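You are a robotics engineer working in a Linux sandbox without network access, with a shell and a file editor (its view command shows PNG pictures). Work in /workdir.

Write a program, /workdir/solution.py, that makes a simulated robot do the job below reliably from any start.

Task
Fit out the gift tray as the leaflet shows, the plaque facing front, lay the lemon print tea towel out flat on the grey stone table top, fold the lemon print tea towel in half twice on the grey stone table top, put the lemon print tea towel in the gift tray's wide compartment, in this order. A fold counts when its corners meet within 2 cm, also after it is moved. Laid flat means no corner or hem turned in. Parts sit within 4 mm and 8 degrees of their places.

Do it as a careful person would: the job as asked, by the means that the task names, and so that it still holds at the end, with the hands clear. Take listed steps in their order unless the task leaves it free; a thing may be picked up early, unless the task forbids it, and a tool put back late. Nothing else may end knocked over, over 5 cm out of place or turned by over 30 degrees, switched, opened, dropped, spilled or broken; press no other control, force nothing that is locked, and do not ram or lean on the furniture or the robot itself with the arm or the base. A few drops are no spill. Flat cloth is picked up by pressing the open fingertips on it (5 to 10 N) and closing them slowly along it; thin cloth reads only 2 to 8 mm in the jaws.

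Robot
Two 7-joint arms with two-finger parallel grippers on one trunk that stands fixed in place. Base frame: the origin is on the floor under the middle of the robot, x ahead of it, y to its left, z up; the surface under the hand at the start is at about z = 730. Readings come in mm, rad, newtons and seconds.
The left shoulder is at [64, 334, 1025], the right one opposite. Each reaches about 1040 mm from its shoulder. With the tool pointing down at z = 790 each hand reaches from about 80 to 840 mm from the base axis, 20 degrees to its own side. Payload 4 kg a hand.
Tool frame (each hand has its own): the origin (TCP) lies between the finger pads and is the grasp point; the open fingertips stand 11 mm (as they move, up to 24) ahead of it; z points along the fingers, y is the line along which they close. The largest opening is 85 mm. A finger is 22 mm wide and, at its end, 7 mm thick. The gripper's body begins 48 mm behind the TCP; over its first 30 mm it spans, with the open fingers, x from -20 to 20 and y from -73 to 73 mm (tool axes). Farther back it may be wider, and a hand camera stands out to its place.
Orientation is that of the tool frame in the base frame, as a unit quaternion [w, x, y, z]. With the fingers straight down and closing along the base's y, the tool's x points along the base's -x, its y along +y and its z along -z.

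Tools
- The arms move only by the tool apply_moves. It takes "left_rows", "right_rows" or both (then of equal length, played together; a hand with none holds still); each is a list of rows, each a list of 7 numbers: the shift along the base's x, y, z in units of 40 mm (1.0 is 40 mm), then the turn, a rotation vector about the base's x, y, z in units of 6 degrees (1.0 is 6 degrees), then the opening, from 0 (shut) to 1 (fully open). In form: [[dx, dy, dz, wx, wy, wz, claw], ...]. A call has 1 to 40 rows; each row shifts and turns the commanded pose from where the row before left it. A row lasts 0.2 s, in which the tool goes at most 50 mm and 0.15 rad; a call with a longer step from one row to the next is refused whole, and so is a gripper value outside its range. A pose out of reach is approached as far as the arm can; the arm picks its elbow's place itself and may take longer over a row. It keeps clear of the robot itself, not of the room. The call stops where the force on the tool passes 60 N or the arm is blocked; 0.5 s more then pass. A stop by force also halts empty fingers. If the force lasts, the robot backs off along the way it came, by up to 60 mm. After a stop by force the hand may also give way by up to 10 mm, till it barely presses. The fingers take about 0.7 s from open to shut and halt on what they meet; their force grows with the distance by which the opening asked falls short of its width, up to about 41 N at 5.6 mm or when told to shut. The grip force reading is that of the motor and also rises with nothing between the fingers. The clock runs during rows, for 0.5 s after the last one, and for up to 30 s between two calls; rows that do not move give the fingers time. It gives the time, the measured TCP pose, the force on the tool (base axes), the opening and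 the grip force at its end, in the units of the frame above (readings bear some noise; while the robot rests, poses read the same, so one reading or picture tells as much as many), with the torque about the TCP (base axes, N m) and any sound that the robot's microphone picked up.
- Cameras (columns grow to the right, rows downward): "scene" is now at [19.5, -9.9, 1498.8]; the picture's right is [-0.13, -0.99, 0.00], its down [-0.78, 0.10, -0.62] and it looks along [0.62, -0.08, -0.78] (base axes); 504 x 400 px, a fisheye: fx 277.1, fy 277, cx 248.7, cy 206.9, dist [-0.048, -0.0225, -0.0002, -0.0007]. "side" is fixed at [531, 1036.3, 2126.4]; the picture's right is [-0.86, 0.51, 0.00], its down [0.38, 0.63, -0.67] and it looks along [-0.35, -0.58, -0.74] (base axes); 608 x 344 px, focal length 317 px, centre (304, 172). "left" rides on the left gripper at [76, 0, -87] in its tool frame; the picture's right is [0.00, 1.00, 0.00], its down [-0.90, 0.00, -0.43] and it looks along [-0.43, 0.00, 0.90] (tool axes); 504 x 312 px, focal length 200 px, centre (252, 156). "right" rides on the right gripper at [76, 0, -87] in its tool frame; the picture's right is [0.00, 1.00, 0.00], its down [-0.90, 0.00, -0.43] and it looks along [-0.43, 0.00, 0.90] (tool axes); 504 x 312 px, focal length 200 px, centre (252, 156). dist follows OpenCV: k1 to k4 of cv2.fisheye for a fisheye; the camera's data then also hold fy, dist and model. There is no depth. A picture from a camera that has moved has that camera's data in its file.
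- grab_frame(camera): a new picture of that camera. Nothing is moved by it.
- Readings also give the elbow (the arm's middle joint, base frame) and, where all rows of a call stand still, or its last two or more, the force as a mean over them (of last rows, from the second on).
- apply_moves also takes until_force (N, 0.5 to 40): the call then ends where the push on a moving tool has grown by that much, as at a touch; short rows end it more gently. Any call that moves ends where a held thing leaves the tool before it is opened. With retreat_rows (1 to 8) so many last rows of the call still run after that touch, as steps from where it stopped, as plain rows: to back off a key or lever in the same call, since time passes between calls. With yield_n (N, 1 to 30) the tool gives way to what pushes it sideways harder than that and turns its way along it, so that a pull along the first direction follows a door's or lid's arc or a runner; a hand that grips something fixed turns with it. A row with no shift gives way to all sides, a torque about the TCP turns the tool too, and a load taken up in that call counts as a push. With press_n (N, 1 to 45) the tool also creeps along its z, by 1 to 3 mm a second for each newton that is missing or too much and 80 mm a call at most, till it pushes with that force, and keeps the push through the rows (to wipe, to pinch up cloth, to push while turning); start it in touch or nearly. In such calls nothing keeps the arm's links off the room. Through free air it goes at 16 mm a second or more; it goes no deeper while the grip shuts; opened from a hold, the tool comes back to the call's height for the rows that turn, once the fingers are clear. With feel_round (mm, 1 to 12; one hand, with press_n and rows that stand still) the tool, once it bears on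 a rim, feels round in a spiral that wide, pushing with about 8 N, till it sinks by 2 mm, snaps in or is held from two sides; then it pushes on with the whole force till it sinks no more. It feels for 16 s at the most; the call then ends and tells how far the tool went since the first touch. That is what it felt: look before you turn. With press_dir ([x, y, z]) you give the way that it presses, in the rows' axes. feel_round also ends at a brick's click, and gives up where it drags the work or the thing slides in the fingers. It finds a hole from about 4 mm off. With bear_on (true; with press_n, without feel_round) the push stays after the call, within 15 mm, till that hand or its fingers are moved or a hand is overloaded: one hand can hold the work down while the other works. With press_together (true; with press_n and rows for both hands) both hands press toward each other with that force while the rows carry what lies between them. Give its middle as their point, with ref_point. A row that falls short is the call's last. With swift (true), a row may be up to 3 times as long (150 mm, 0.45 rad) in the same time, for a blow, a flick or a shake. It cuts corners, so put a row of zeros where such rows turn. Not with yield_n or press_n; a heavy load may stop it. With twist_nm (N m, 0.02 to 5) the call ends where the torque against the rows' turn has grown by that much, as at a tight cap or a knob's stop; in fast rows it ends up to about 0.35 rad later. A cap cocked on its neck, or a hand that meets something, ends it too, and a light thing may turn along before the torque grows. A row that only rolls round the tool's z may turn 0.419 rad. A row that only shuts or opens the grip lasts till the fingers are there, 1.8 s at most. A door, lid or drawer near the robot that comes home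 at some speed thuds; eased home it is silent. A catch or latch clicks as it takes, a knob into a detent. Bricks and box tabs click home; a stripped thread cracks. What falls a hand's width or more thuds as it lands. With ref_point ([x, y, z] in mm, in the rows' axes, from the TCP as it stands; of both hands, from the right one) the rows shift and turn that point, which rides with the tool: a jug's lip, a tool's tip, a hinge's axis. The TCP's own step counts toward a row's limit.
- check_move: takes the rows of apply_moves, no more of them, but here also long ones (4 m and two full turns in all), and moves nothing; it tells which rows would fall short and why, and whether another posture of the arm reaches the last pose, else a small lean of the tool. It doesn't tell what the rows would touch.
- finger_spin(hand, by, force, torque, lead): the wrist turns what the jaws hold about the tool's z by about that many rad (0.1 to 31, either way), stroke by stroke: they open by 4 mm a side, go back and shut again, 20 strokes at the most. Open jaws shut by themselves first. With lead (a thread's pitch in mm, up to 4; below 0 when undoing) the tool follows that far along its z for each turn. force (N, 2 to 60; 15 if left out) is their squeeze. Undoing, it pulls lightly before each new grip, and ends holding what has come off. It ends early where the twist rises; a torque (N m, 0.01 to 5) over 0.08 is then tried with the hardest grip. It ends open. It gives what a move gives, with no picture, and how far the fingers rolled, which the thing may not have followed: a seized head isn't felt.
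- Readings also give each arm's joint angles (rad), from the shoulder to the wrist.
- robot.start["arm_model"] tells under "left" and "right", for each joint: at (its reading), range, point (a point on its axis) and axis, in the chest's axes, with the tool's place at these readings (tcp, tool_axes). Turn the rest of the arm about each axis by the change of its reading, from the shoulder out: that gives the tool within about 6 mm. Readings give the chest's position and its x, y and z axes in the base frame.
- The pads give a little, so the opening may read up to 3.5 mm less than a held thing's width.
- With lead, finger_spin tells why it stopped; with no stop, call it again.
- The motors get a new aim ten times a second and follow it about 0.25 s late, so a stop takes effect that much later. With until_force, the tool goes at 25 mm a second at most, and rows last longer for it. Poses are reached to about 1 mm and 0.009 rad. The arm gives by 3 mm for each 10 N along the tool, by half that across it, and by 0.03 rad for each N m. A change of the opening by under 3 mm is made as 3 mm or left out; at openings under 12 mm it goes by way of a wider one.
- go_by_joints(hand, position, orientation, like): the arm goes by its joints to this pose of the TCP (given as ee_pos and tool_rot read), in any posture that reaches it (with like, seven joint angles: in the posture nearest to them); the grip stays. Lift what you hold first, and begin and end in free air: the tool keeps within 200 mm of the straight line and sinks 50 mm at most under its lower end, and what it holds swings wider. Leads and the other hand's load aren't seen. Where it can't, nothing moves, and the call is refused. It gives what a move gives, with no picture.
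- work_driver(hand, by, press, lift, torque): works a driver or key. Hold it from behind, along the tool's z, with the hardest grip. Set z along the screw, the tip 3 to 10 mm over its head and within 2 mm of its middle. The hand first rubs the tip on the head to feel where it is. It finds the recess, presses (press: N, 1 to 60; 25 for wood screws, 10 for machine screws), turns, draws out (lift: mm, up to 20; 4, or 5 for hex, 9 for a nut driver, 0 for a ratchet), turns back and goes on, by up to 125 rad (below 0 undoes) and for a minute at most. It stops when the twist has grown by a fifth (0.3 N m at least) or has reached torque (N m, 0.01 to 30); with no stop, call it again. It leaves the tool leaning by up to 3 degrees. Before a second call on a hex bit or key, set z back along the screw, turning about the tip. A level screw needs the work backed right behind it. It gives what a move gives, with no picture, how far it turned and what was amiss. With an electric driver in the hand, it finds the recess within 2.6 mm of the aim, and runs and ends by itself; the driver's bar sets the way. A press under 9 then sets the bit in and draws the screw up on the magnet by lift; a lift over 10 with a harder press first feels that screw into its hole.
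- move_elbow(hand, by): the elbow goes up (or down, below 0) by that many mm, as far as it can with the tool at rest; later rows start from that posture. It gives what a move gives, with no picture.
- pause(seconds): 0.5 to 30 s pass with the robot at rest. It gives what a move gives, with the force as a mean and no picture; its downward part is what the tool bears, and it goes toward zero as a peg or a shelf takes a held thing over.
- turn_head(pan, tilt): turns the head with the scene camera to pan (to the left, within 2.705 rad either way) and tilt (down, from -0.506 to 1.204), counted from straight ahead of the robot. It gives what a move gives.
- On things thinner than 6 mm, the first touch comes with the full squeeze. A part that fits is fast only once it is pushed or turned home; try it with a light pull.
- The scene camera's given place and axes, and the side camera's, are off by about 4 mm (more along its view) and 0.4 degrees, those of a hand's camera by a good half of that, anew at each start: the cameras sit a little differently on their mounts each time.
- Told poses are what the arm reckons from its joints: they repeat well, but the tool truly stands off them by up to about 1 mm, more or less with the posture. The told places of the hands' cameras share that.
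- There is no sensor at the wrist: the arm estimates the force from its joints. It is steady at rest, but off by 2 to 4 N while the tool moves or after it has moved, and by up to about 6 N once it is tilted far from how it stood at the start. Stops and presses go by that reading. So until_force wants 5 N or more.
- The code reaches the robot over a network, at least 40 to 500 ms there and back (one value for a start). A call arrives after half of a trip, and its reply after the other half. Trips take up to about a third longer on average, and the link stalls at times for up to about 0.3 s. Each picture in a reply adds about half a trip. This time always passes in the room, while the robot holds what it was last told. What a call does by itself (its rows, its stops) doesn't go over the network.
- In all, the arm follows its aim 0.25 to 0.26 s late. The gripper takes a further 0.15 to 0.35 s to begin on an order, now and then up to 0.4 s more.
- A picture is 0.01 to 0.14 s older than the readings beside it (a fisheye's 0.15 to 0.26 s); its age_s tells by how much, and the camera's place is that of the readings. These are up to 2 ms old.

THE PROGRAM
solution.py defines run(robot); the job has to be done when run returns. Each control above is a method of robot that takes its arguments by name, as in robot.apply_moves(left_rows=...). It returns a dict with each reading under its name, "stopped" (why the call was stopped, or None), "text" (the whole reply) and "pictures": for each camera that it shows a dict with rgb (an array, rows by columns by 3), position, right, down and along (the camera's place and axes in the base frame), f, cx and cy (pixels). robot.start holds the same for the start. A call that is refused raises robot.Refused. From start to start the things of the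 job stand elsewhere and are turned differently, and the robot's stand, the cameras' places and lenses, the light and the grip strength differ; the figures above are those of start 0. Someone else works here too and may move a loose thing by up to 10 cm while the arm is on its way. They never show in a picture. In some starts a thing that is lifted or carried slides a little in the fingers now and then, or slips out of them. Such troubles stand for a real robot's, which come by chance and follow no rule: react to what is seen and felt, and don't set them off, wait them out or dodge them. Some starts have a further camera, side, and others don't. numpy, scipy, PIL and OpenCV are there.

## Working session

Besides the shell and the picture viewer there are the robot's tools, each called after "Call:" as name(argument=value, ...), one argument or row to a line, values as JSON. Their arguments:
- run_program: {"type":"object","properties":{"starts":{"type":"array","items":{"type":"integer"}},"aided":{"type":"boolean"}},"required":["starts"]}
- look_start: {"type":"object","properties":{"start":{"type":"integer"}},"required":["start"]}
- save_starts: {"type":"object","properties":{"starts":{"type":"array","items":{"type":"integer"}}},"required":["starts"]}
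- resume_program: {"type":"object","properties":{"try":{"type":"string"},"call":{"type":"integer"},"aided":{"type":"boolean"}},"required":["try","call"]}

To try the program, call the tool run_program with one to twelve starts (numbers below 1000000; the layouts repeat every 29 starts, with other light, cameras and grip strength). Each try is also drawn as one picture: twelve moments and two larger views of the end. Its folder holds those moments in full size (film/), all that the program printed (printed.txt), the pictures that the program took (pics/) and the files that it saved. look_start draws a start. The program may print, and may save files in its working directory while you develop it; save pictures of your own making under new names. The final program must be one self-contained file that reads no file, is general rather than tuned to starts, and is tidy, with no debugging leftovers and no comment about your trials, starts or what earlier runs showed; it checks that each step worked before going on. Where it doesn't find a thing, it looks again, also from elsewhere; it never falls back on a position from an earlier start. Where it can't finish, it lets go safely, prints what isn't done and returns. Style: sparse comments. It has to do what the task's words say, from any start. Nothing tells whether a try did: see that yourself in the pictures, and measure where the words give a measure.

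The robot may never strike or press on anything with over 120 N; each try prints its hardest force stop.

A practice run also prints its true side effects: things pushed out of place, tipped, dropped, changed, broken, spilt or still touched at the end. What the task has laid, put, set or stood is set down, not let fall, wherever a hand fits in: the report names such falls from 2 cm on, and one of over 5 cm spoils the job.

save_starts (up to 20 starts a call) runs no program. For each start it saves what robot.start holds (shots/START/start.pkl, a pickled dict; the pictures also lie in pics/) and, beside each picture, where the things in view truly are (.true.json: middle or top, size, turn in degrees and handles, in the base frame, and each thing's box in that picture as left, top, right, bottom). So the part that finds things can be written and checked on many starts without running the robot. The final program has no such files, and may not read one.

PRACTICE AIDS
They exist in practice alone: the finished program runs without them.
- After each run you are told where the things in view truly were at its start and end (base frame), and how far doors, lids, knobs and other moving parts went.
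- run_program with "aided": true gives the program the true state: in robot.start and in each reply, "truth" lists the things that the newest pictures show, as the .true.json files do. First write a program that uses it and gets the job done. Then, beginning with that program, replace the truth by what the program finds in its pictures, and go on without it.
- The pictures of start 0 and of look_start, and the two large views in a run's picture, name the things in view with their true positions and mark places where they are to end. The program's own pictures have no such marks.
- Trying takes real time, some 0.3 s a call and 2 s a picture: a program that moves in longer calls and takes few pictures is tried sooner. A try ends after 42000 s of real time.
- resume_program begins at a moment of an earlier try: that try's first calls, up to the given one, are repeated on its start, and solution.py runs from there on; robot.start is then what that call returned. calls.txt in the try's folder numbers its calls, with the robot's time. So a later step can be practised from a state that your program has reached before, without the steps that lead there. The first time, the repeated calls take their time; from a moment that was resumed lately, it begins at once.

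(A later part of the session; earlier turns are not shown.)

```bash
cd /workdir && cat src/v_fold.py src/z_run.py
```

```text
SLANT, BITE, EAR, CREEP = 50.0, 24.0, 31.0, 7.0
CUFF, DEEP_CUFF, STRADDLE = 41.0, 54.0, 78.0
TWO_LAYERS, FOUR_LAYERS = 2.2, 3.7
HALVED, QUARTERED = (223, 316), (230, 157)
ARC = ((0.9, 0.18), (0.55, 0.56), (0.15, 0.83), (-0.2, 0.8), (-0.55, 0.58), (-0.8, 0.3), (-0.94, 0.12), (-1, 0))
INTO_TRAY = ((-70, 215), (0, 210), (14, 178), (2, 135), (-60, 60), (-95, 30))


def leaning(toward, degrees):
    """The lean of a hand whose body tips this way."""
    return np.radians(degrees) * left_of(toward)


class Flap:
    """The half of the once folded towel that is turned over: its hem runs from the folded edge to the open corner."""

    def __init__(self, hem, goal):
        self.hem, self.goal, self.length = hem, goal, norm(hem[1] - hem[0])
        self.along = unit(hem[1] - hem[0])
        self.out = left_of(self.along) * np.sign(left_of(self.along) @ (hem[0] - goal[0]))
        self.yaw = heading(-self.along)

    def astride(self, s, opening, spin=0.0, depth=BITE, height=1.5):
        """A slanted pose with one fingertip on the table under the hem."""
        R = joined(self.yaw, leaning(self.out, SLANT))
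        R = turn(R[:, 2], spin * np.sign(np.cross(R[:, 2], UP) @ self.along)) @ R
        up = R[:, 1] * np.sign(R[2, 1])
        nose = self.hem[0] + s * self.along - depth * self.out + (7 * up[2] + 11 * abs(R[2, 0]) + height) * UP
        return nose + opening / 2 * up - tip_ahead(opening) * R[:, 2], R, opening / JAW

    def across(self, tip):
        """The points of the hem and of the opposite side that lie abreast of a fingertip."""
        share = (tip - self.hem[0]) @ self.along / self.length
        return [ends[0] + share * (ends[1] - ends[0]) for ends in (self.hem, self.goal)]

    def over(self, h, tip, arc, shift=0.0):
        """Stops on the arc that takes a point of the flap to its mirror image."""
        a, b = self.across(tip)
        radius, leans = (tip - (a + b) / 2) @ unit(a - b), (-30, 0, SLANT) if h == "right" else (-45, 0, 0)
        return [((a + b) / 2 + radius * x * unit(a - b) + (radius * z + 13) * UP + shift, self.yaw,
                 leaning(self.out, np.interp(x, (-0.8, 0.2, 0.95), leans))) for x, z in arc]


class Folder(Spreader):
    """Folds the spread towel twice."""

    pack = None

    def folding_places(self, behind):
        """Places for the first fold, those first where the second is easiest."""
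        def strain(place):
            flap = Flap(*(place.out([[LONG / 4, y, 0], [-LONG / 4, y, 0]]) for y in (-SHORT / 2, SHORT / 2)))
            threading = max(self.cost("right", *flap.astride(*stop)[:2], stop[1]) for stop in ((70, 68, 40, -35), (200, 34)))
            turning = self.way_cost({h: flap.over(h, flap.hem[0] - BITE * flap.out + s * flap.along, ARC[::7]) for h, s in zip(HANDS, (22, 200))})
            return turning + threading + self.pinch_cost("left", flap.hem[0] - BITE * flap.out, flap.yaw + 90)[0]
        places = [Place([x, y, self.floor()], 13) for x in (420, 440, 460) for y in (-35, -10, -60, 15, -80, -100)]
        return sorted((place for place in places if self.has_room(place, behind, LONG / 2 + 60, SHORT - 30)), key=strain)[:4]

    def first_fold(self, cloth):
        """Lifted along its middle line, the halves hang evenly and are laid down together."""
        a, b, c, d = cloth.quad()
        ends = max(((a + d) / 2, (b + c) / 2), ((a + b) / 2, (c + d) / 2), key=lambda line: -norm(line[0] - line[1]))
        pair, start, hang = cloth.across(*ends, INSET), -LONG / 4 - 80, (LONG - PINCH) / 2
        path = drape(start, hang - LONG / 4, hang)
        lift = self.best_lift([pair, pair[::-1]], [(place, path) for place in self.folding_places(-start)])[1]
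        if lift is None:
            raise Trouble("the hands do not reach the towel together")
        self.pinch_both(lift, (PINCH, 58, 66))
        self.carry(lift.rise(), 24)
        self.carry(lift.onward(), 24)
        self.let_go(HANDS, 26)
        self.pack = lift.place

    def edge_pinch(self, edges, out, yaw, cuff):
        """One finger holds the cloth down while the other, rolled down onto the table, pushes its edge in till all layers rise."""
        def pose(h, gap):
            return self.holding(h, edges[h] + (gap / 2 - cuff) * out, yaw, leaning(out, 3.1 * min(CUFF / cuff, 1)), True)
        self.stand_on({h: pose(h, cuff + 7) for h in edges}, cuff + 7)
        claws = closing(cuff + 7)
        poses = {h: [pose(h, max(claw * JAW, 6)) for claw in np.r_[claws[0], claws]] for h in edges}
        self.play({h: [(at(p, self.aim[h][0][2]), R, claw) for (p, R), claw in zip(poses[h], claws)] for h in edges}, press_n=8, press_dir=DOWN)

    def open_toward(self, way):
        """Opens both hands so that only the fingers on this side move."""
        self.play({h: [(p + t * R[:, 1] * np.sign(R[:, 1] @ way), R, 26 / JAW) for t in (0.1, 7, 10)] for h, (p, R) in self.aim.items()})

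    def stand_by(self, flap, h):
        self.travel(h, *flap.astride(75, 68, 40, -40, 30)[:2], self.floor() + 130, 68)

    def trace(self, flap, h, start, end, drawn_in):
        """The other hand lifts the folded corner that it holds till this one has all hems between its fingers.
        Then it pins the corner down, and this hand slides along the hems and grips them by the open corner."""
        helper, depth = other(h), BITE + 9 + drawn_in
        tip, yaw = at(self.tip(helper), self.floor()), self.yaw(helper)
        lifted = [(tip + (ahead + drawn_in / 3) * flap.along + z * (UP - (15 - drawn_in) / 60 * flap.out), yaw, leaning(-flap.out, lean))
                  for ahead, z, lean in ((1, 25, 5), (17, 64, 22), (7, 38, 22), (1, 12, 20))]
        self.carry({helper: lifted[:2]}, 15)
        self.move({h: [flap.astride(start, 68, 40, -30), flap.astride(start, 68, 40, depth)]}, step=12)
        self.move({h: [flap.astride(start + 16, 54, 22, depth - 2), flap.astride(start + 26, 36, 0, depth - 6)],
                   **self.posed({helper: lifted[2:]})}, step=8)
        self.touch(helper, self.aim[helper][0] - 20 * UP)
        self.go(h, *flap.astride(end, 34), step=10)
        gaps = [34, 34, 28, 22, 16, 11, 0, 0, 0]
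        self.play({h: [(*flap.astride(end, max(a, 3))[:2], b / JAW) for a, b in zip(gaps, gaps[1:])]})

    def brush_off(self, h, way):
        """Opens a hand and topples the ridge that it held this way."""
        p, R = self.aim[h]
        self.move({h: [(p + s * way + z * UP, R, 30 / JAW) for s, z in ((0, 3), (8, 4), (16, 4), (55, 5), (60, 50))]}, step=12)

    def slip_off(self, h):
        """A slanted hand raises its upper finger and draws back from under the cloth."""
        p, R = self.aim[h]
        up = R[:, 1] * np.sign(R[2, 1])
        steps = ((0.1, 0), (7, 0), (11, 0), (11, 12), (11, 24), (11, 36), (11, 50), (11, 70))
        self.play({h: [(p + rise * up - back * R[:, 2], R, 26 / JAW) for rise, back in steps]})

    def turn_over(self, flap):
        """Just before they come down, the hands see how far the lower half has slid."""
        tips = {h: self.tip(h) for h in HANDS}
        self.carry({h: flap.over(h, tips[h], ARC[:-2]) for h in HANDS}, 20)
        nooks = self.cloth_in([self.frame(h) for h in HANDS]).tips
        slid = {h: min((nook.tip - corner for nook in nooks if norm(nook.tip - corner) < 32), key=norm, default=0)
                for h, corner in zip(HANDS, flap.goal)}
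        self.carry({h: flap.over(h, tips[h], ARC[-2:], slid[h] + CREEP * flap.out + 4 * flap.along) for h in HANDS}, 15)
        self.open_toward(flap.out)
        self.move({h: [(p - x * flap.out + z * UP, R) for x, z in ((12, 4), (42, 7), (55, 50))] for h, (p, R) in self.aim.items()}, step=15)

    def folded(self, size, slack):
        cloth = self.view_bed(self.pack.origin, 380)
        if not cloth.is_oblong(size, slack):
            raise Trouble("the corners of the fold do not meet")
        return cloth

    def take_corner(self, slack):
        """Gives the corners that the once folded towel had when the right hand got both its layers."""
        for attempt in range(3):
            a, b, c, d = self.folded(HALVED, slack + 6 * attempt).squared()
            flap = Flap(np.array([b, a]), np.array([c, d]))
            self.stand_by(flap, "right")
            self.edge_pinch({"left": b - BITE * flap.out}, -flap.along, flap.yaw + 90, DEEP_CUFF)
            self.trace(flap, "right", DEEP_CUFF + 18, flap.length - EAR, 0)
            self.brush_off("left", -flap.along)
            if self.width("right") > TWO_LAYERS:
                return a, b, c, d
            self.slip_off("right")
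        raise Trouble("the fingers do not get both layers of the towel")

    def second_fold(self, slack):
        a, b, c, d = self.take_corner(slack)
        width = norm(a - d)
        cloth = self.cloth_seen("left", (a + b + 2 * (c + d)) / 6, 330, self.pack.yaw + np.array([0, 20]), False)
        _, b, c, d = cloth.squared()
        a = cloth.rim(d + (width - 65) * unit(b - c), unit(c - d))
        flap = Flap(np.array([b, d + width * unit(a - d)]), np.array([c, d]))
        self.edge_pinch({"left": b + 22 * flap.along}, flap.out, flap.yaw, CUFF)
        self.turn_over(flap)
        self.pack = Place((c + d) / 2 + width / 4 * flap.out, heading(flap.out))

    def fold(self):
        """A fold that is not neat is spread out again."""
        for slack in (13, 13, 14, 15, 17, 20):
            try:
                self.first_fold(self.spread())
                self.second_fold(slack)
                return self.folded(QUARTERED, slack)
            except Lost:
                raise
            except Trouble:
                self.put_down()
        raise Trouble("the folds do not come out neat")


class Packer(Folder):
    """Lays the folded towel in the tray, which is slid within reach of both hands for that."""

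    def __init__(self, robot):
        super().__init__(robot)
        self.homes = []

    def clear_bed(self):
        self.homes = [(self.shift_tray, self.tray), (self.shift_board, self.board)]
        self.shift_board(self.table.inner([625, self.table.into(self.board.origin)[1], 0], -90))

    def swivel(self, cloth):
        """Turns the folded towel under the fingertips till the left hand gets at its hems."""
        middle = cloth.box()[0]
        goal = Place(at([max(middle.origin[0], 465), middle.origin[1]], self.floor()), -17)
        (p, R), (q, S) = (self.holding("right", at(place.origin, self.floor() - TIP + tip_ahead(JAW)), place.yaw + 90, level=True)
                          for place in (middle, goal))
        self.stand_on({"right": (p, R)}, JAW)
        self.move({"right": [(self.aim["right"][0] + q - p, S)]}, step=8, swing=3, press_n=5, press_dir=DOWN)
        self.go("right", self.aim["right"][0] + 60 * UP)
        self.pack = goal

    def squeeze(self, h, spot, yaw):
        """The fingers stand on the table on both sides of a corner and push its edges together, so that all layers rise."""
        p, R = self.pinch_cost(h, spot, yaw, STRADDLE)[1]
        self.stand_on({h: (p, R)}, STRADDLE)
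        claws = np.repeat(closing(STRADDLE), 2)[1:-3]
        with suppress(Slipped):
            self.play({h: [(at(p, self.aim[h][0][2] + tip_ahead(gap) - tip_ahead(STRADDLE)), R, claw)
                           for gap, claw in zip(np.r_[STRADDLE, STRADDLE, claws * JAW], claws)]}, press_n=6, press_dir=DOWN)

    def take_pack(self):
        """The right hand takes the folded corner, the left all four open ones."""
        for attempt in range(4):
            a, b, c, d = self.folded(QUARTERED, 30).squared()
            flap = Flap(np.array([c, d]), np.array([b, a]))
            inward = unit(flap.along - flap.out)
            self.stand_by(flap, "left")
            with suppress(Slipped):
                self.squeeze("right", c + (26 + 2 * attempt) * inward, heading(-inward))
                self.trace(flap, "left", 62, flap.length - EAR - 5, 15)
                if self.width("left") > FOUR_LAYERS and self.width("right") > TWO_LAYERS:
                    return flap
            self.let_go(["right"], 50, 50)
            self.slip_off("left")
        raise Trouble("the fingers do not get all layers of the folded towel")

    def serving(self, span):
        """The stops at which the hands, this far apart on the hems, lay the towel down from the divider on."""
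        tray = self.tray
        return {"left": [(tray.out([x, 7 - span / 2, z]), tray.yaw + 90, leaning(-tray.R[:, 0], 40)) for x, z in INTO_TRAY],
                "right": [(tray.out([x, 7 + span / 2, z]), tray.yaw + 135, np.zeros(3)) for x, z in INTO_TRAY]}

    def lift_in(self, flap):
        tips = {h: self.tip(h) for h in HANDS}
        place, _, rim = self.tray_by_rim(self.gaze(self.tray.origin))
        if rim.mean() > 0.38 and norm(place.origin - self.tray.origin) > 22:
            self.set_tray(place)
        ways = self.serving(norm((tips["left"] - tips["right"])[:2]))
        self.carry({h: [(tips[h] - x * flap.out + z * UP, self.yaw(h), leaning(flap.out, lean * (h == "left")))
                        for x, z, lean in ((4, 30, SLANT), (55, 140, 40), (110, 205, 40))] + ways[h][:2] for h in HANDS}, 22)
        self.carry({h: way[2:] for h, way in ways.items()}, 15)
        self.slip_off("left")
        self.let_go(HANDS, 44)

    def is_stowed(self):
        self.withdraw()
        self.wait("left")
        pic = self.look("right", self.tray.out([-46, 0, 0]), 360, self.tray.yaw + np.array([90, 75, 105]))
        sheet = Sheet(self.tray, (-330, -260), (200, 260), 1.5)
        cloth = Cloth(sheet, *sheet.draw([unburnt(pic)], 12), True)
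        spots = self.tray.into(sheet.points[cloth.mask])[:, :2]
        return (abs(spots - (-46, 0)) < (103, 136)).all(1).mean() > 0.9

    def stow(self):
        self.swivel(self.folded(QUARTERED, 30))
        self.find_tray()
        if self.way_cost(self.serving(175)) > 0.75:
            self.shift_tray(Place([470, -420, self.floor()], -90))
        self.lift_in(self.take_pack())
        if not self.is_stowed():
            raise Trouble("the towel does not lie in the wide compartment")

    def tidy(self):
        for shift, home in self.homes:
            shift(home)
        for h in HANDS:
            self.park(h, 30)


def run(robot):
    job = Packer(robot)
    steps = [("fit out the tray", job.fit_out), ("make room on the table", job.clear_bed), ("lay out and fold the towel", job.fold),
             ("put the towel in the tray", job.stow), ("slide the tray and the board back", job.tidy)]
    try:
        while steps:
            steps[0][1]()
            del steps[0]
    except (Trouble, robot.Refused) as trouble:
        print(f"Not done: {'; '.join(name for name, _ in steps)} ({trouble}).")
        for step in (job.put_down, job.tidy) if job.homes else (job.clear_hands,) if job.table else ():
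            with suppress(Trouble, robot.Refused):
                step()
```

```bash
cd /workdir && cat exp_head.py exp_tray.py exp_towel.py tw.sh; cat src/s_slide.py
```

```text
import time,pickle
LOG=[]; TRUTH={}
_call=Rig.call
OUT=open('out.txt','w')
def P(*a): print(*a,file=OUT,flush=True)
def call(self,name,**a):
    t=time.time(); r=_call(self,name,**a)
    for o in r.get('truth') or []: TRUTH[o['name']]=o
    LOG.append((name,a,{k:v for k,v in r.items() if k!='pictures'},time.time()-t))
    if name=='grab_frame': pickle.dump(LOG,open('log.pkl','wb'))
    odd=[l[:130] for l in r['text'].split('\n') if 'short' in l or ('stopped' in l and 'as was asked' not in l)]
    if odd and name!='check_move': P('  !',len(LOG),odd)
    return r
Rig.call=call
def thing(g,n):
    for o in g.robot.start.get('truth') or []: TRUTH.setdefault(o['name'],o)
    for t in TRUTH.values():
        if n in t['name']: return t
NAMES={'divider':'tray divider','plaque':'gift plaque','candle':'citrus candle','green cup':'green gift cup','yellow cup':'yellow gift cup','blue cup':'blue gift cup'}
def err(a,b): return np.r_[b.into(a.origin)[:2],wrap(a.yaw-b.yaw)].round(1).tolist() if a is not None else None
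def plc(o): return Place(at(o['centre'],730),o['yaw'])
def true_place(g,part):
    o=thing(g,NAMES[part.name]); return Place(o['centre'],o['yaw']-(90 if part is PLAQUE else 0),o['tilt'] if o['tilt']>10 else 0)
def L(v,n=1): return np.round(v,n).tolist()
T0=time.time()
def guarded(f):
    def run(robot):
        try: f(robot)
        except Exception:
            import traceback; P(traceback.format_exc()[-200:])
        pickle.dump(LOG,open('log.pkl','wb'))
    return run
def tdiff(g,part,pl):
    o=thing(g,NAMES[part.name])
    if pl is None or o is None: return None
    d=pl.into(o['centre']) if not part.round else np.array(o['centre'])-pl.origin
    return '%s%s'%(L(d),' tilt%d/%.0f'%(o['tilt'],pl.tilt) if o['tilt']>2 or pl.tilt>2 else '')
def tag(*t): LOG[-1][2]['tag']=tuple((x.origin,x.R) if isinstance(x,Place) else x for x in t)
class TrayDev:
    def take_stock(s,pic,parts):
        LOG[-1][2]['mount']=s.mount; super().take_stock(pic,parts); bad=[p.name for p in parts if p not in s.places or thing(s,NAMES[p.name]) and norm(s.places[p].origin-thing(s,NAMES[p.name])['centre'])>5]
        if bad: P('stock',bad)
    def plan(s,part):
        c,f=super().plan(part); P(part.name,c.hand[0],'cost %.1f'%c.cost,PITCHES[c.pitch],'w%.0f'%c.across,'seat' if f else 'bench%.0f'%c.target.place.tilt,'c%d'%len(LOG)); return c,f
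    def confirmed(s,pic,part,place,*a):
        tag('near',part.name,place); r=super().confirmed(pic,part,place,*a)
        if r is None: f,sc=s.fitted([pic],part,place); P('    unconfirmed %.2f'%sc,L(f.origin-place.origin),'true',tdiff(s,part,place))
        return r
    def sighted(s,c,o):
        r=super().sighted(c,o); P('    see',tdiff(s,c.part,r)); return r
    def insert(s,c):
        n=len(LOG); r=super().insert(c); P('    down',r,L(s.pos('right')[2]-c.end()[0][2]),[k for e in LOG[n:] for k in('press_n','feel_round') if k in e[1]]); return r
    def is_seated(s,part):
        r=super().is_seated(part); tag('after',part.name); o=thing(s,NAMES[part.name])
        P('    seated',r,*((L(plc(thing(s,'wooden gift')).into(o['centre'])-part.seat),o['tilt']) if o else ())); return r
    def peer(s,part,place,eye):
        r=super().peer(part,place,eye); tag('peer',part.name,place,eye); P('    peer %.2f'%r[1],tdiff(s,part,r[0])); return r
    def advance(s,part):
        try: return super().advance(part)
        except Trouble as e: P('    TROUBLE',str(e)[4:],'c%d'%len(LOG),L(s.table.into(s.pos('right')),0),s.width('right')); raise
def tw(g): return thing(g,'towel')
def cor(g): return np.array(tw(g)['own_corners'])
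T0=time.time()
def say(g,m):
    P('%s c=%d t=%.0f r=%.0f'%(m,len(LOG),g.now['time'],time.time()-T0),(g.table.into(cor(g))).round().astype(int).tolist(),tw(g)['lies_open'],g.width('left'),g.width('right'))
def show_cloth(c,extra=()):
    im=np.clip(c.colour*150,0,255).astype(np.uint8)[...,::-1].copy(); im[~c.seen]//=3
    ix=lambda p:tuple(int(v) for v in np.round(c.sheet.index(p)[::-1]))
    for p,h in zip(c.outline,c.hemmed):
        if not h: cv2.circle(im,ix(p),1,(255,0,255),-1)
    for n in c.tips: cv2.circle(im,ix(n.tip),7,(0,0,255) if n.true else (255,255,255),2)
    for p in extra: cv2.drawMarker(im,ix(np.array(p)),(0,0,0),cv2.MARKER_TILTED_CROSS,9,1)
    return im
def calls():
    return len(LOG)
class Dev(TrayDev,Packer):
    n=0; im=None
    def frame(s,c):
        r=super().frame(c); f=lambda p:(p.origin.tolist(),p.yaw)
        if getattr(s,'towel',0): LOG[-1][2]['state']=dict(table=f(s.table),tray=f(s.tray),board=f(s.board),leaflet=f(s.leaflet),pack=s.pack and f(s.pack),mount=s.mount.tolist(),grey={k:v.tolist() for k,v in s.grey.items()})
        return r
    def save(s):
        k=int(np.clip(s.last.sheet.index(s.last.middle)[1]-204,0,s.im.shape[1]-407)); cv2.imwrite('cloth_%02d.png'%s.n,s.im[:400,k:k+407][::-1,::-1])
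    def cloth_seen(s,*a,**k):
        c=super().cloth_seen(*a,**k); s.n+=1; s.last=c; s.im=show_cloth(c,cor(s)); s.save()
        q=c.corners; say(s,'S%d%s a=%.2f n=%d'%(s.n,a[0][0],c.area/LONG/SHORT,len(q))+(' %s %s hem=%.2f'%([round(norm(a.tip-b.tip)) for a,b in zip(q,q[1:]+q[:1])],[round(c.blunt(k)) for k in q],c.hemmed.mean()) if len(q)==4 else ''))
        return c
    def pinch(s,poses,*a,**k):
        for h,pose in poses.items() if s.im is not None else ():
            tip=pose[0]+TIP*pose[1][:,2]; ix=lambda p:tuple(int(v) for v in np.round(s.last.sheet.index(p)[::-1]))
            o=(a[0] if a else PINCH)/2+3
            for e in (o,-o): cv2.line(s.im,ix(tip+e*pose[1][:,1]-11*unit(at(pose[1][:,0],0))),ix(tip+e*pose[1][:,1]+11*unit(at(pose[1][:,0],0))),(255,0,0) if h=='left' else (0,0,0),3)
            s.save()
        w=super().pinch(poses,*a,**k); P('   pinch',*['%s %s/%.0f'%(h,s.width(h),s.now[h+'_grasp_force']) for h in poses]); return w
    def slide(s,name,a,b,*k):
        n=len(LOG); tr=lambda:plc(thing(s,'wooden gift' if name=='tray' else 'cup board')); e0=err(a,tr()); r=super().slide(name,a,b,*k)
        P('   slid',name,'seen',e0,round(norm(a.origin-b.origin)),round(wrap(b.yaw-a.yaw)),'F',max(round(norm(e[2].get(h+'_contact_force',0))) for e in LOG[n:] for h in HANDS),'MISS'*(r is a)); return r
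    def carry(s,ways,*a,**k):
        r=super().carry(ways,*a,**k)
        if k: P('   stretched',[s.width(h) for h in ways],'%.0f'%norm(s.tip('left')-s.tip('right')),'taut' if r else '')
        return r
    def lay_anew(s,line,lift):
        P('   lay flap %.0f cost %.1f span %.0f yaw %.0f swing %.0f'%(line.flap,line.cost,norm(np.subtract(*line.ends)),wrap(lift.place.yaw-s.table.yaw),lift.swing)); super().lay_anew(line,lift)
    def smooth(s,a,b): P('   smooth %.0f %.0f'%(a,norm(b[0]-b[1]))); super().smooth(a,b)
    def loosen(s,c): P('   loosen'); super().loosen(c)
    def put_down(s):
        import traceback; P('   put_down',traceback.format_exc().split('\n')[-2][11:]); super().put_down()
def gaps(g):
    c=cor(g); return sorted(round(norm(c[i]-c[j])) for i in range(4) for j in range(i))
class Again:
    def __init__(s,robot):
        s.r=robot; s.start=dict(robot.start); s.start.update(robot.pause(seconds=0.5)); now=dict(s.start); s.start.update(STATE['start']); s.now=now
        s.start['pictures']={'scene':{'position':np.array([20,0,1499.])}}; s.start['truth']=robot.start.get('truth')
    def __getattr__(s,k): return getattr(s.r,k)
def resumed(robot,cls=Dev):
    r=Again(robot); g=cls(r); g.now.update(r.now); S=STATE
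    g.set_table(Place(*S['table'])); g.set_tray(Place(*S['tray'])); g.set_board(Place(*S['board'])); g.leaflet=Place(*S['leaflet'])
    g.solids["leaflet"]=[easel(g.leaflet,(-215,-104,-50),(215,96,270),26)]; g.mount=np.array(S['mount'],float); g.grey={k:np.array(v) for k,v in S['grey'].items()}
    g.towel=1; g.pack=S.get('pack') and Place(*S['pack'])
    for p in PARTS: g.note(p,g.seat(p))
    return g
# tw.sh RUN [starts]: towel part of the logs, compact
r=$1; shift
for d in $( [ $# -gt 0 ] && for s in $@; do echo runs/${r}_start$s; done || ls -d runs/${r}_start* ); do echo -n "== ${d##*start} "; sed -n '/^TOWEL/,$p' $d/out.txt | sed 's/\[\[.*\]\]//; s/ c=.* r=[0-9]*//; s/ 8[45]\.[0-9] 8[45]\.[0-9]//; s/^\(S[0-9]*\)r a=/\1 /; s/\(hem=[0-9.]*\|n=[0-3]\) 0\.[0-9]*$/\1/; s/ hem=1.00//; s/ cost [-0-9.]*//; s/pinch right/p/; s/ left / /; s/ swing [-0-9]*//; s/\/[0-9]*//g; s/, /,/g' | cut -c1-110 | grep -v '^  !\|^TOWEL\|slid\|stretched\|^  File\|^    [a-z~^ ]' | tr '\n' '|' | sed 's/  */ /g'; echo; done


TIP = 23.0
BOARD_HANDLES = [((60, -98, BOARD_TOP + 2), 90)]
TRAY_HANDLES = [((-146, 0, 16), 90), ((0, 134, 16), 0), ((0, -134, 16), 0)]


def straight(start, goal, point):
    yield [Place(start.origin + t * (goal.origin - start.origin), start.yaw + t * wrap(goal.yaw - start.yaw))
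           for t in np.linspace(0, 1, 5)]


def trailing(start, goal, point):
    """Courses on which a thing held at a point follows like a trailer, so that it hardly twists the jaws."""
    axle = -at(point, 0) * (115 / norm(point[:2])) ** 2
    need = goal.out(axle) - start.out(axle)
    for delay in (0, 0.5, 1):
        yaws = start.yaw + wrap(goal.yaw - start.yaw) * np.clip(np.linspace(0, 2, 13) - delay, 0, 1)
        ways = np.array([direction(yaw + heading(point)) for yaw in (yaws[1:] + yaws[:-1]) / 2])
        lengths = ways @ np.linalg.solve(ways.T @ ways + 0.5 * np.eye(3), need)
        rest = need - lengths @ ways
        steps = lengths[:, None] * ways + unit(rest) * min(norm(rest), 15 + abs(lengths).sum() / 5) / len(ways)
        yield [Place(p, yaw).inner(-axle) for p, yaw in zip(np.cumsum([start.out(axle), *steps], 0), yaws)]


def amiss(a, b):
    """How far two places differ; below 1 they count as the same."""
    return np.hypot(norm(a.origin - b.origin) / 28, wrap(a.yaw - b.yaw) / 13)


class Slider(Fitter):
    """Slides the empty board out of the way and the tray within reach of both hands, and both back again."""

    def course_cost(self, name, stops, goal):
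        """Small for a short course to the goal that keeps the tray off the leaflet, the wall and what lies to its left."""
        cost = 6 * amiss(stops[-1], goal) / amiss(stops[0], goal) + sum(norm(a.origin - b.origin) for a, b in zip(stops, stops[1:])) / 200
        if name == "tray":
            corners = np.array([stop.out(grid_of((-150, 0, 150), (-138, 0, 138), (3,))) for stop in stops + [goal]])
            gaps, reach = self.room(corners, ("room", "leaflet")).min(1), self.table.into(corners)[..., 1].max(1)
            cost += max(min(gaps[0], gaps[-1], 15) - gaps.min(), reach.max() - max(reach[0], reach[-1]) - 25, 0) / 2
        return cost

    def slide(self, name, start, goal, handles, courses):
        """Slides a thing by a handle to the goal, or half of the way where that is easier; gives its new place."""
        options, others = [], set(self.solids) - {"room", "leaflet"}
        for (point, yaw), share in product(handles, (1, 2)):
            for stops in (course[:len(course) // share + 1] for course in courses(start, goal, point)):
                base = self.course_cost(name, stops, goal)
                for side, pitch, h in product((0, 180), range(-40, 41, 10), HANDS):
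                    R = tool(yaw + side, pitch)
                    way = [(stop.out(point + 11 * abs(R[2, 0]) * UP - TIP * R[:, 2]), stop.R @ R) for stop in stops]
                    cost = base + (pitch / 30) ** 2
                    if all(cost < option[0] for option in options):
                        cost += self.cost(h, *way[0], 50, (name,), (0, 80)) + self.cost(h, *way[-1], 50, others, (0, 80))
                        options.append((cost + max(self.cost(h, *pose, 10, others) for pose in way), h, way, stops[-1]))
        cost, h, way, end = min(options, key=lambda option: option[0])
        if cost == np.inf:
            raise Trouble(f"the {name} cannot be reached")
        self.park(other(h), 30)
        self.travel(h, way[0][0] + 32 * UP, way[0][1], self.floor() + 130, 56)
        if not self.touch(h, way[0][0], 10):
            self.grip(h, 0)
        held = 3 < self.width(h) < 40
        if held:
            self.move({h: way[1:]}, step=18, swing=3)
        self.release(h)
        self.park(h, 30)
        return end if held else start

    def shift_board(self, goal):
        for attempt in range(6):
            self.set_board(self.board_in(self.gaze(self.board.origin)) or self.board)
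            if amiss(self.board, goal) < 1:
                return
            self.set_board(self.slide("board", self.board, goal, BOARD_HANDLES, straight))
        raise Trouble("the board does not slide to its place")

    def shift_tray(self, goal):
        for attempt in range(6):
            self.find_tray()
            for part in PARTS:
                self.note(part, self.seat(part))
            if amiss(self.tray, goal) < 1 + attempt / 8:
                return
            self.set_tray(self.slide("tray", self.tray, goal, TRAY_HANDLES, trailing))
        raise Trouble("the tray does not slide to its place")
```

```bash
cd /workdir && cat src/u_towel.py
```

```text
PINCH = 50.0
RIDGE = 19.0


def closing(opening):
    """Claw values that shut slowly, and at the last in one step."""
    return np.minimum(np.r_[opening, np.linspace(opening, 11, int(opening / 4.5)), 0, 0, 0], opening) / JAW


def drape(start, end, hang):
    """(ahead, height, roll) for fingertips that draw what hangs under them over the table till it lies."""
    drag = end - start - hang
    return [(start, hang + 50, 0), (start + 5, hang + 22, 0), (start + 0.8 * drag + 8, hang - 22, 0),
            (end - 0.5 * hang, 0.48 * hang, 0), (end - 40, 32, 0), (end - 12, 14, 0), (end, 5, 0)]


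def sweep(end, flap):
    """The last of a drape with a flap ahead of the fingers: back while that comes down, then on again."""
    return [(end - 0.35 * flap, flap + 14, 0), (end - 0.9 * flap - 10, 0.62 * flap, 0), (end - 1.5 * flap - 12, 8, 0), (end, 7, 0)]


class Lift:
    """Both hands go up from their pinches, swing round, and follow a path (ahead, height, roll) in a frame."""

    def __init__(self, tips, yaws, swing, place, path):
        self.tips, self.yaws, self.swing, self.place, self.path = tips, yaws, swing, place, path
        self.top = place.out([path[0][0], 0, path[0][1]])
        self.middle = (tips["left"] + tips["right"]) / 2

    def stops(self, span, centres):
        arms = {h: tip - self.middle if span is None else unit(tip - self.middle) * span / 2 for h, tip in self.tips.items()}
        return {h: [(centre + turn(UP, turned) @ arms[h], self.yaws[h] + turned,
                     np.radians(roll) * direction(self.place.yaw + 90 + turned - self.swing)) for centre, turned, roll in centres]
                for h in HANDS}

    def rise(self, span=None, roll=0.0, shares=(0.05, 0.95, 1)):
        return self.stops(span, [(at(self.middle, self.middle[2] + t * (self.top - self.middle)[2]), 0, (1 - t) * roll) for t in shares])

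    def onward(self, span=None):
        way = at(self.top - self.middle, 0)
        shares = np.sin(np.linspace(0, np.pi / 2, int(max(norm(way) / 19, abs(self.swing) / 4.5, 3)))) ** 2
        centres = [(self.top - (1 - t) * way, t * self.swing, 0) for t in shares]
        centres += [(self.place.out([ahead, 0, height]), self.swing, roll) for ahead, height, roll in self.path[:1] * 7 + self.path]
        return self.stops(span, centres)


class Clother(Slider):
    """Pinches, carries and lays down cloth."""

    def front(self, u, shift=0.0, low=60.0, high=345.0, yaw=0.0):
        """A place on the table in front of the robot, as far as these bounds along the table allow."""
        return self.table.inner([u, np.clip(self.table.into([460, 0, 0])[1] + shift, low, high), 0], yaw)

    @property
    def bed(self):
        return self.front(230)

    def wait(self, h):
        """Holds a hand up beside the bed, over the table."""
        spot = self.bed.out([60, SIDE[h] * 340, 300])
        self.travel(h, *self.holding(h, spot, self.arm[h].azimuth(spot)), self.floor() + 200, JAW)

    def cloth_in(self, pics, anywhere=False):
        sheet = Sheet(self.table, (-40, -340), (620, 640), 1.5)
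        allowed = (self.room(sheet.points + 2 * UP) > 0) | (self.table.into(sheet.points)[..., 0] < 1) | anywhere
        return Cloth(sheet, *sheet.draw([unburnt(pic) for pic in pics], 3), allowed)

    def cloth_seen(self, h, target, distance, yaws, whole=True):
        """Looks at the towel from above; from further places too if the whole is wanted and some is not clear."""
        pics, cloth = [], None
        for attempt in range(4):
            pics.append(self.look(h, target, distance, yaws))
            try:
                cloth = self.cloth_in(pics)
            except Trouble:
                target = self.bed.out([0, 220 * (-1) ** attempt, 0])
                continue
            rim = near(cloth.mask, 4) & (cloth.depth < 6)
            hidden = rim & (~cloth.seen | (cloth.sheet.glare(cloth.colour) > 1.17) & (attempt == 0))
            if hidden.sum() < 25 or not whole:
                break
            target = self.bed.into(cloth.sheet.points[blobs(hidden)[0]].mean(0))
            target = self.bed.out(np.clip(target, [-110, -220, 0], [210, 160, 0]))
        if cloth is None:
            raise Trouble("the towel is not found")
        return cloth

    def view_bed(self, target=None, distance=440.0):
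        self.withdraw()
        self.wait("left")
        return self.cloth_seen("right", self.bed.origin if target is None else target, distance, self.bed.yaw + np.array([0, -15, 15]))

    def holding(self, h, tip, yaw, lean=(0, 0, 0), level=False):
        """The pose with the fingertips at a point; level keeps both tips equally high."""
        R = joined(yaw, lean)
        p, R = self.arm[h].eased(tip, R, TIP, R[:, 1] if level else None, 50 if level else 76)
        if not level and tip[2] < self.floor() + 12:
            even = self.holding(h, tip, yaw, R[:, 1] * (R[:, 1] @ lean), True)
            if self.arm[h].strain(*even) < 0.8 and even[1][2, 0] > -0.5:
                return even
        low = p[2] + TIP * R[2, 2] - 11 * abs(R[2, 0]) - 7 * abs(R[2, 1]) - self.floor()
        return p + max(0, -low) * UP, R

    def tip(self, h):
        p, R = self.aim[h]
        return p + TIP * R[:, 2]

    def yaw(self, h):
        return split(self.aim[h][1])[0]

    def pinch_cost(self, h, tip, yaw, opening=PINCH, lean=(0, 0, 0)):
        p, R = self.holding(h, at(tip, self.floor()), yaw, lean, True)
        if R[2, 0] < -0.5:
            return np.inf, (p, R)
        return self.cost(h, p, R, opening, room=15) + 3 * (1 + R[2, 2]), (p, R)

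    def aside(self, h, p, R):
        """A pose above this one and off to the hand's own side, clear of the other arm."""
        tip = at(p + TIP * R[:, 2], self.floor() + 110) + [0, 110 * SIDE[h], 0]
        return self.dodged(h, *self.holding(h, tip, split(R)[0]))

    def approach(self, poses, opening, gap=20.0):
        crowded = len(poses) == 2 and self.apart(poses) < 140 and max(norm(self.pos(h) - p) for h, (p, _) in poses.items()) > 70
        for h, (p, R) in poses.items():
            stop = self.aside(h, p, R) if crowded else (p + gap * UP, R)
            self.travel(h, *stop, self.floor() + 130 * (norm(self.pos(h) - p) > 70), opening)
        if crowded and self.move({h: [(p + z * UP, R) for z in (90, gap)] for h, (p, R) in poses.items()}):
            raise Trouble("the hands do not get to the towel together")

    def withdraw(self):
        if self.apart(self.aim) < 140:
            self.move({h: [self.aside(h, *self.aim[h])] for h in HANDS})

    def stand_on(self, poses, opening):
        self.approach(poses, opening, 28)
        for h, (p, _) in poses.items():
            self.touch(h, p - 14 * UP)

    def pinch(self, poses, opening):
        """Pinches the cloth under these poses; folds that spring out of the closing jaws do not matter."""
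        self.stand_on(poses, opening)
        for attempt in range(3):
            with suppress(Slipped):
                return self.play({h: [(at(p, self.aim[h][0][2]), R, claw) for claw in closing(opening)] for h, (p, R) in poses.items()},
                                 press_n=8, press_dir=DOWN)
            opening = min(map(self.width, poses))

    def let_go(self, hands, opening=PINCH, rise=90.0):
        self.grip(hands, opening, rows=2)
        self.move({h: [(self.aim[h][0] + z * UP, None) for z in (15, rise)] for h in hands}, step=25)

    def paired(self, stops):
        """Poses for both hands at their stops, leant apart as far as is needed to keep the arms clear of each other."""
        sideways = 3 * ramp(stops[0][0][2] - self.floor(), 50, 150)
        axis, options = left_of(unit(unit(stops[0][0] - stops[1][0]) + [0, sideways, 0])), []
        for angle in np.radians(range(0, 28, 3)):
            poses = {h: self.holding(h, tip, yaw, lean + SIDE[h] * angle * axis) for h, (tip, yaw, lean) in zip(HANDS, stops)}
            options.append((self.apart(poses), poses))
            if options[-1][0] > 38:
                break
        return max(options, key=lambda option: option[0])[1]

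    def posed(self, ways):
        if len(ways) == 1:
            return {h: [self.holding(h, *stop) for stop in way] for h, way in ways.items()}
        pairs = [self.paired(stops) for stops in zip(ways["left"], ways["right"])]
        return {h: [poses[h] for poses in pairs] for h in HANDS}

    def carry(self, ways, step=30.0, **options):
        """Moves fingertips that hold cloth through lists of (point, yaw, lean)."""
        stopped = self.move(self.posed(ways), step=step, **options)
        if min(self.width(h) for h in ways) < 0.4:
            raise Slipped("the towel slips out of the fingers")
        if stopped and not options:
            raise Trouble("the arms do not get through with the towel: " + stopped)
        return stopped

    def way_cost(self, ways):
        """Counts strain, lack of room, and how far the hands have to lean otherwise than wanted, most of all near the table."""
        poses, cost = self.posed(ways), 0
        for h in HANDS:
            for (p, R), (tip, yaw, lean) in zip(poses[h], ways[h]):
                off = (1 - R[:, 2] @ joined(yaw, lean)[:, 2]) * (12 if tip[2] < self.floor() + 60 else 2)
                cost = max(cost, self.cost(h, p, R, 10, room=15 - 11 * bool(lean.any())) + off)
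        gap = min(self.apart(dict(zip(HANDS, pair))) for pair in zip(*poses.values()))
        return cost + (np.inf if gap < 25 else max(0, 1 - gap / 60))

    def best_lift(self, pairs, lays, span=None):
        """The easiest way to lift by one of these pairs of points and to lay down by one of these (frame, path), with its cost.
        A pair's first point comes to lie on the frame's left."""
        lifts, best = [], (np.inf, None)
        for pair, hands in product(pairs, (HANDS, HANDS[::-1])):
            tips, ridge = dict(zip(hands, pair)), heading(pair[0] - pair[1])
            for sides in ((0, 180), (180, 180), (0, 0), (180, 0)):
                yaws = dict(zip(hands, ridge + np.array(sides)))
                costs, poses = zip(*(self.pinch_cost(h, tips[h], yaws[h]) for h in HANDS))
                for rank, (place, path) in enumerate(lays if self.apart(dict(zip(HANDS, poses))) > 20 else []):
                    lift = Lift(tips, yaws, wrap(place.yaw + 90 - ridge), place, path)
                    ways = {h: way[:1] + way[::-4] for h, way in lift.onward(span).items()}
                    twist = max(abs(wrap(yaw - self.arm[h].azimuth(p))) for h in HANDS for p, yaw, _ in ways[h])
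                    lifts.append((sum(costs) + rank / 20 + (twist / 140) ** 8 + abs(lift.swing) / 300, lift, ways))
        for cost, lift, ways in sorted(lifts, key=lambda option: option[0]):
            if cost < best[0]:
                best = min(best, (cost + self.way_cost(ways), lift), key=lambda option: option[0])
        return best

    def pinch_both(self, lift, openings, least=1.5):
        """Pinches with both hands, and anew with one that holds too little."""
        hands = HANDS[::-1]
        for opening in openings:
            self.pinch({h: self.pinch_cost(h, lift.tips[h], lift.yaws[h])[1] for h in hands}, opening)
            hands = [h for h in hands if self.width(h) < least]
            if not hands:
                return
            self.let_go(hands, opening, rise=28)
        raise Trouble("the fingers get no hold on the towel")

    def put_down(self):
        """Sets down whatever cloth a hand still holds."""
        for h in HANDS:
            self.aim[h] = self.pose(h)
        low = [h for h in HANDS if self.tip(h)[2] < self.floor() + 160 and self.room(at(self.tip(h), self.floor())) > 30]
        if low:
            self.move({h: [(self.pos(h) - max(self.tip(h)[2] - self.floor() - 25, 0) * UP, None)] for h in low}, step=25)
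            self.let_go(low)
        holding = [h for h in HANDS if 0.4 < self.width(h) < 20]
        if len(holding) == 1:
            self.wait(other(holding[0]))
        if holding:
            span = min(norm(self.tip("left") - self.tip("right")), 300) if len(holding) > 1 else 160
            spots = {h: self.bed.out([-30, SIDE[h] * span / 2, 30]) for h in holding}
            self.move(self.posed({h: [(at(spot, z), self.arm[h].azimuth(spot), np.zeros(3))
                                      for z in (max(self.tip(h)[2], spot[2] + 150), spot[2])] for h, spot in spots.items()}), step=30)
            self.let_go(holding)


class Spreader(Clother):
    """Spreads the towel: hung from a line near one end, as on a clothesline, it is drawn over the table and laid down."""

    def has_room(self, place, behind, length, width):
        """Whether a cloth lies on the table there, with nothing in its way from this far behind its middle."""
        lying = self.table.into(place.out(grid_of((-length / 2, length / 2), (-width / 2, width / 2), (0,))))
        swept = place.out(grid_of(np.linspace(-behind, length / 2, 9), np.linspace(-width / 2, width / 2, 7), (2,)))
        return lying[:, 0].min() > 15 and lying[:, 1].max() < TABLE_HALF - 20 and self.room(swept, ("tray", "board", "leaflet")).min() > 12

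    def lays(self, line):
        held = max(line.flap, 30)
        start, end = -line.length / 2 - 75, line.length / 2 - held
        path = drape(start, end, line.length - held - RIDGE)
        if line.flap:
            path = [stop for stop in path if stop[1] > line.flap + 10] + sweep(end, line.flap - RIDGE)
        yaws = (90, -90) if line.length == LONG else (0, 180)
        places = [self.front(240 if yaw == 0 else 205, shift, yaw=yaw) for shift in (0, 50, -50, 100) for yaw in yaws]
        return [(place, path) for place in places if self.has_room(place, -start, line.length, line.width)][:6]

    def next_lay(self, cloth):
        """The best line that both hands reach and the lift by it, if there is one."""
        best = (np.inf, None)
        for line in sorted([*cloth.hem_lines(), *cloth.tip_lines(PINCH)], key=lambda line: line.cost)[:8]:
            if line.cost + 0.5 < best[0]:
                pairs = [line.ends] if line.flap else [line.ends, line.ends[::-1]]
                cost, lift = self.best_lift(pairs, self.lays(line), line.width - 2 * INSET)
                best = min(best, (line.cost + cost / 2, (line, lift)), key=lambda option: option[0])
        return best[1]

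    def lay_anew(self, line, lift):
        self.pinch_both(lift, (PINCH, 58))
        self.carry(lift.rise(), 40)
        span, whole = norm(np.subtract(*line.ends)), line.width - 2 * INSET - 3
        if span < whole - 5:
            taut = self.carry(lift.rise(whole, shares=(1,)), 10, until_force=7)
            span = norm(self.tip("left") - self.tip("right")) - 5 * bool(taut)
        self.carry(lift.onward(span))
        self.let_go(HANDS)

    def smooth(self, slack, ends):
        """Draws a pleat out with the shut fingers of both hands, which slide on the cloth once it is taut."""
        pull, options = unit(ends[0] - ends[1]) * (slack / 2 + 7), []
        for hands, sides in product((HANDS, HANDS[::-1]), product((90, -90), repeat=2)):
            ways = {h: [(at(end + t * sense * pull, self.floor()), heading(pull) + side, np.zeros(3)) for t in (0, 1)]
                    for h, end, sense, side in zip(hands, ends, (1, -1), sides)}
            twist = sum(abs(wrap(way[0][1] - self.arm[h].azimuth(way[0][0]))) for h, way in ways.items())
            options.append((self.way_cost(ways) + twist / 400, ways))
        cost, ways = min(options, key=lambda option: option[0])
        if cost == np.inf:
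            raise Trouble("the hands do not reach the towel together")
        poses = self.posed(ways)
        self.stand_on({h: poses[h][0] for h in HANDS[::-1]}, 0)
        self.move({h: [self.aim[h], (self.aim[h][0] + b[0] - a[0], b[1])] for h, (a, b) in poses.items()}, step=6, press_n=6, press_dir=DOWN)
        self.move({h: [(self.aim[h][0] + 70 * UP, None)] for h in HANDS}, step=25)

    def loosen(self, cloth):
        """Hangs the towel from one hand and draws it out along the table."""
        options = []
        for nook, h, side in product(cloth.tips, HANDS, range(0, 360, 45)):
            yaw = heading(nook.inward) + side
            tip = cloth.room_for(nook.tip, direction(yaw + 90), PINCH)
            cost, pose = self.pinch_cost(h, tip, yaw)
            twist = wrap(yaw - self.arm[h].azimuth(tip))
            options.append((cost + norm(tip - nook.tip) / 30 + (twist / 90) ** 2 - 2 * nook.true, h, pose, tip, twist))
        cost, h, pose, tip, twist = min(options, key=lambda option: option[0])
        if cost == np.inf:
            raise Lost("the towel lies out of reach")
        self.park(other(h), 30)
        self.pinch({h: pose}, PINCH)
        place = self.front(190, yaw=90 * SIDE[h])
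        stops = [tip + z * UP for z in (20, 200, 400)] + [place.out([ahead, 0, z]) for ahead, z, _ in drape(-230, 230, 400)]
        self.carry({h: [(p, self.arm[h].azimuth(p) + twist, np.zeros(3)) for p in stops]}, 40)
        self.let_go([h])

    def spread(self, tries=28):
        best = idle = pulls = 0
        for attempt in range(tries):
            cloth = self.view_bed()
            if cloth.lies_flat(10 + 3 * pulls):
                return cloth
            try:
                if cloth.is_open() and pulls < 4 and cloth.gathers()[0] >= 10 + 3 * pulls:
                    pulls += 1
                    self.smooth(*cloth.gathers())
                    continue
                share, pulls = cloth.area / (LONG * SHORT), 0
                best, idle = (share, 0) if share > min(best + 0.05, 0.75) else (best, idle + 1)
                lay = idle < 2 + (len(cloth.corners) > 2) and self.next_lay(cloth)
                if lay:
                    self.lay_anew(*lay)
                else:
                    best = 0
                    self.loosen(cloth)
            except Lost:
                raise
            except Trouble:
                self.put_down()
        raise Lost("the towel does not come to lie flat")
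```

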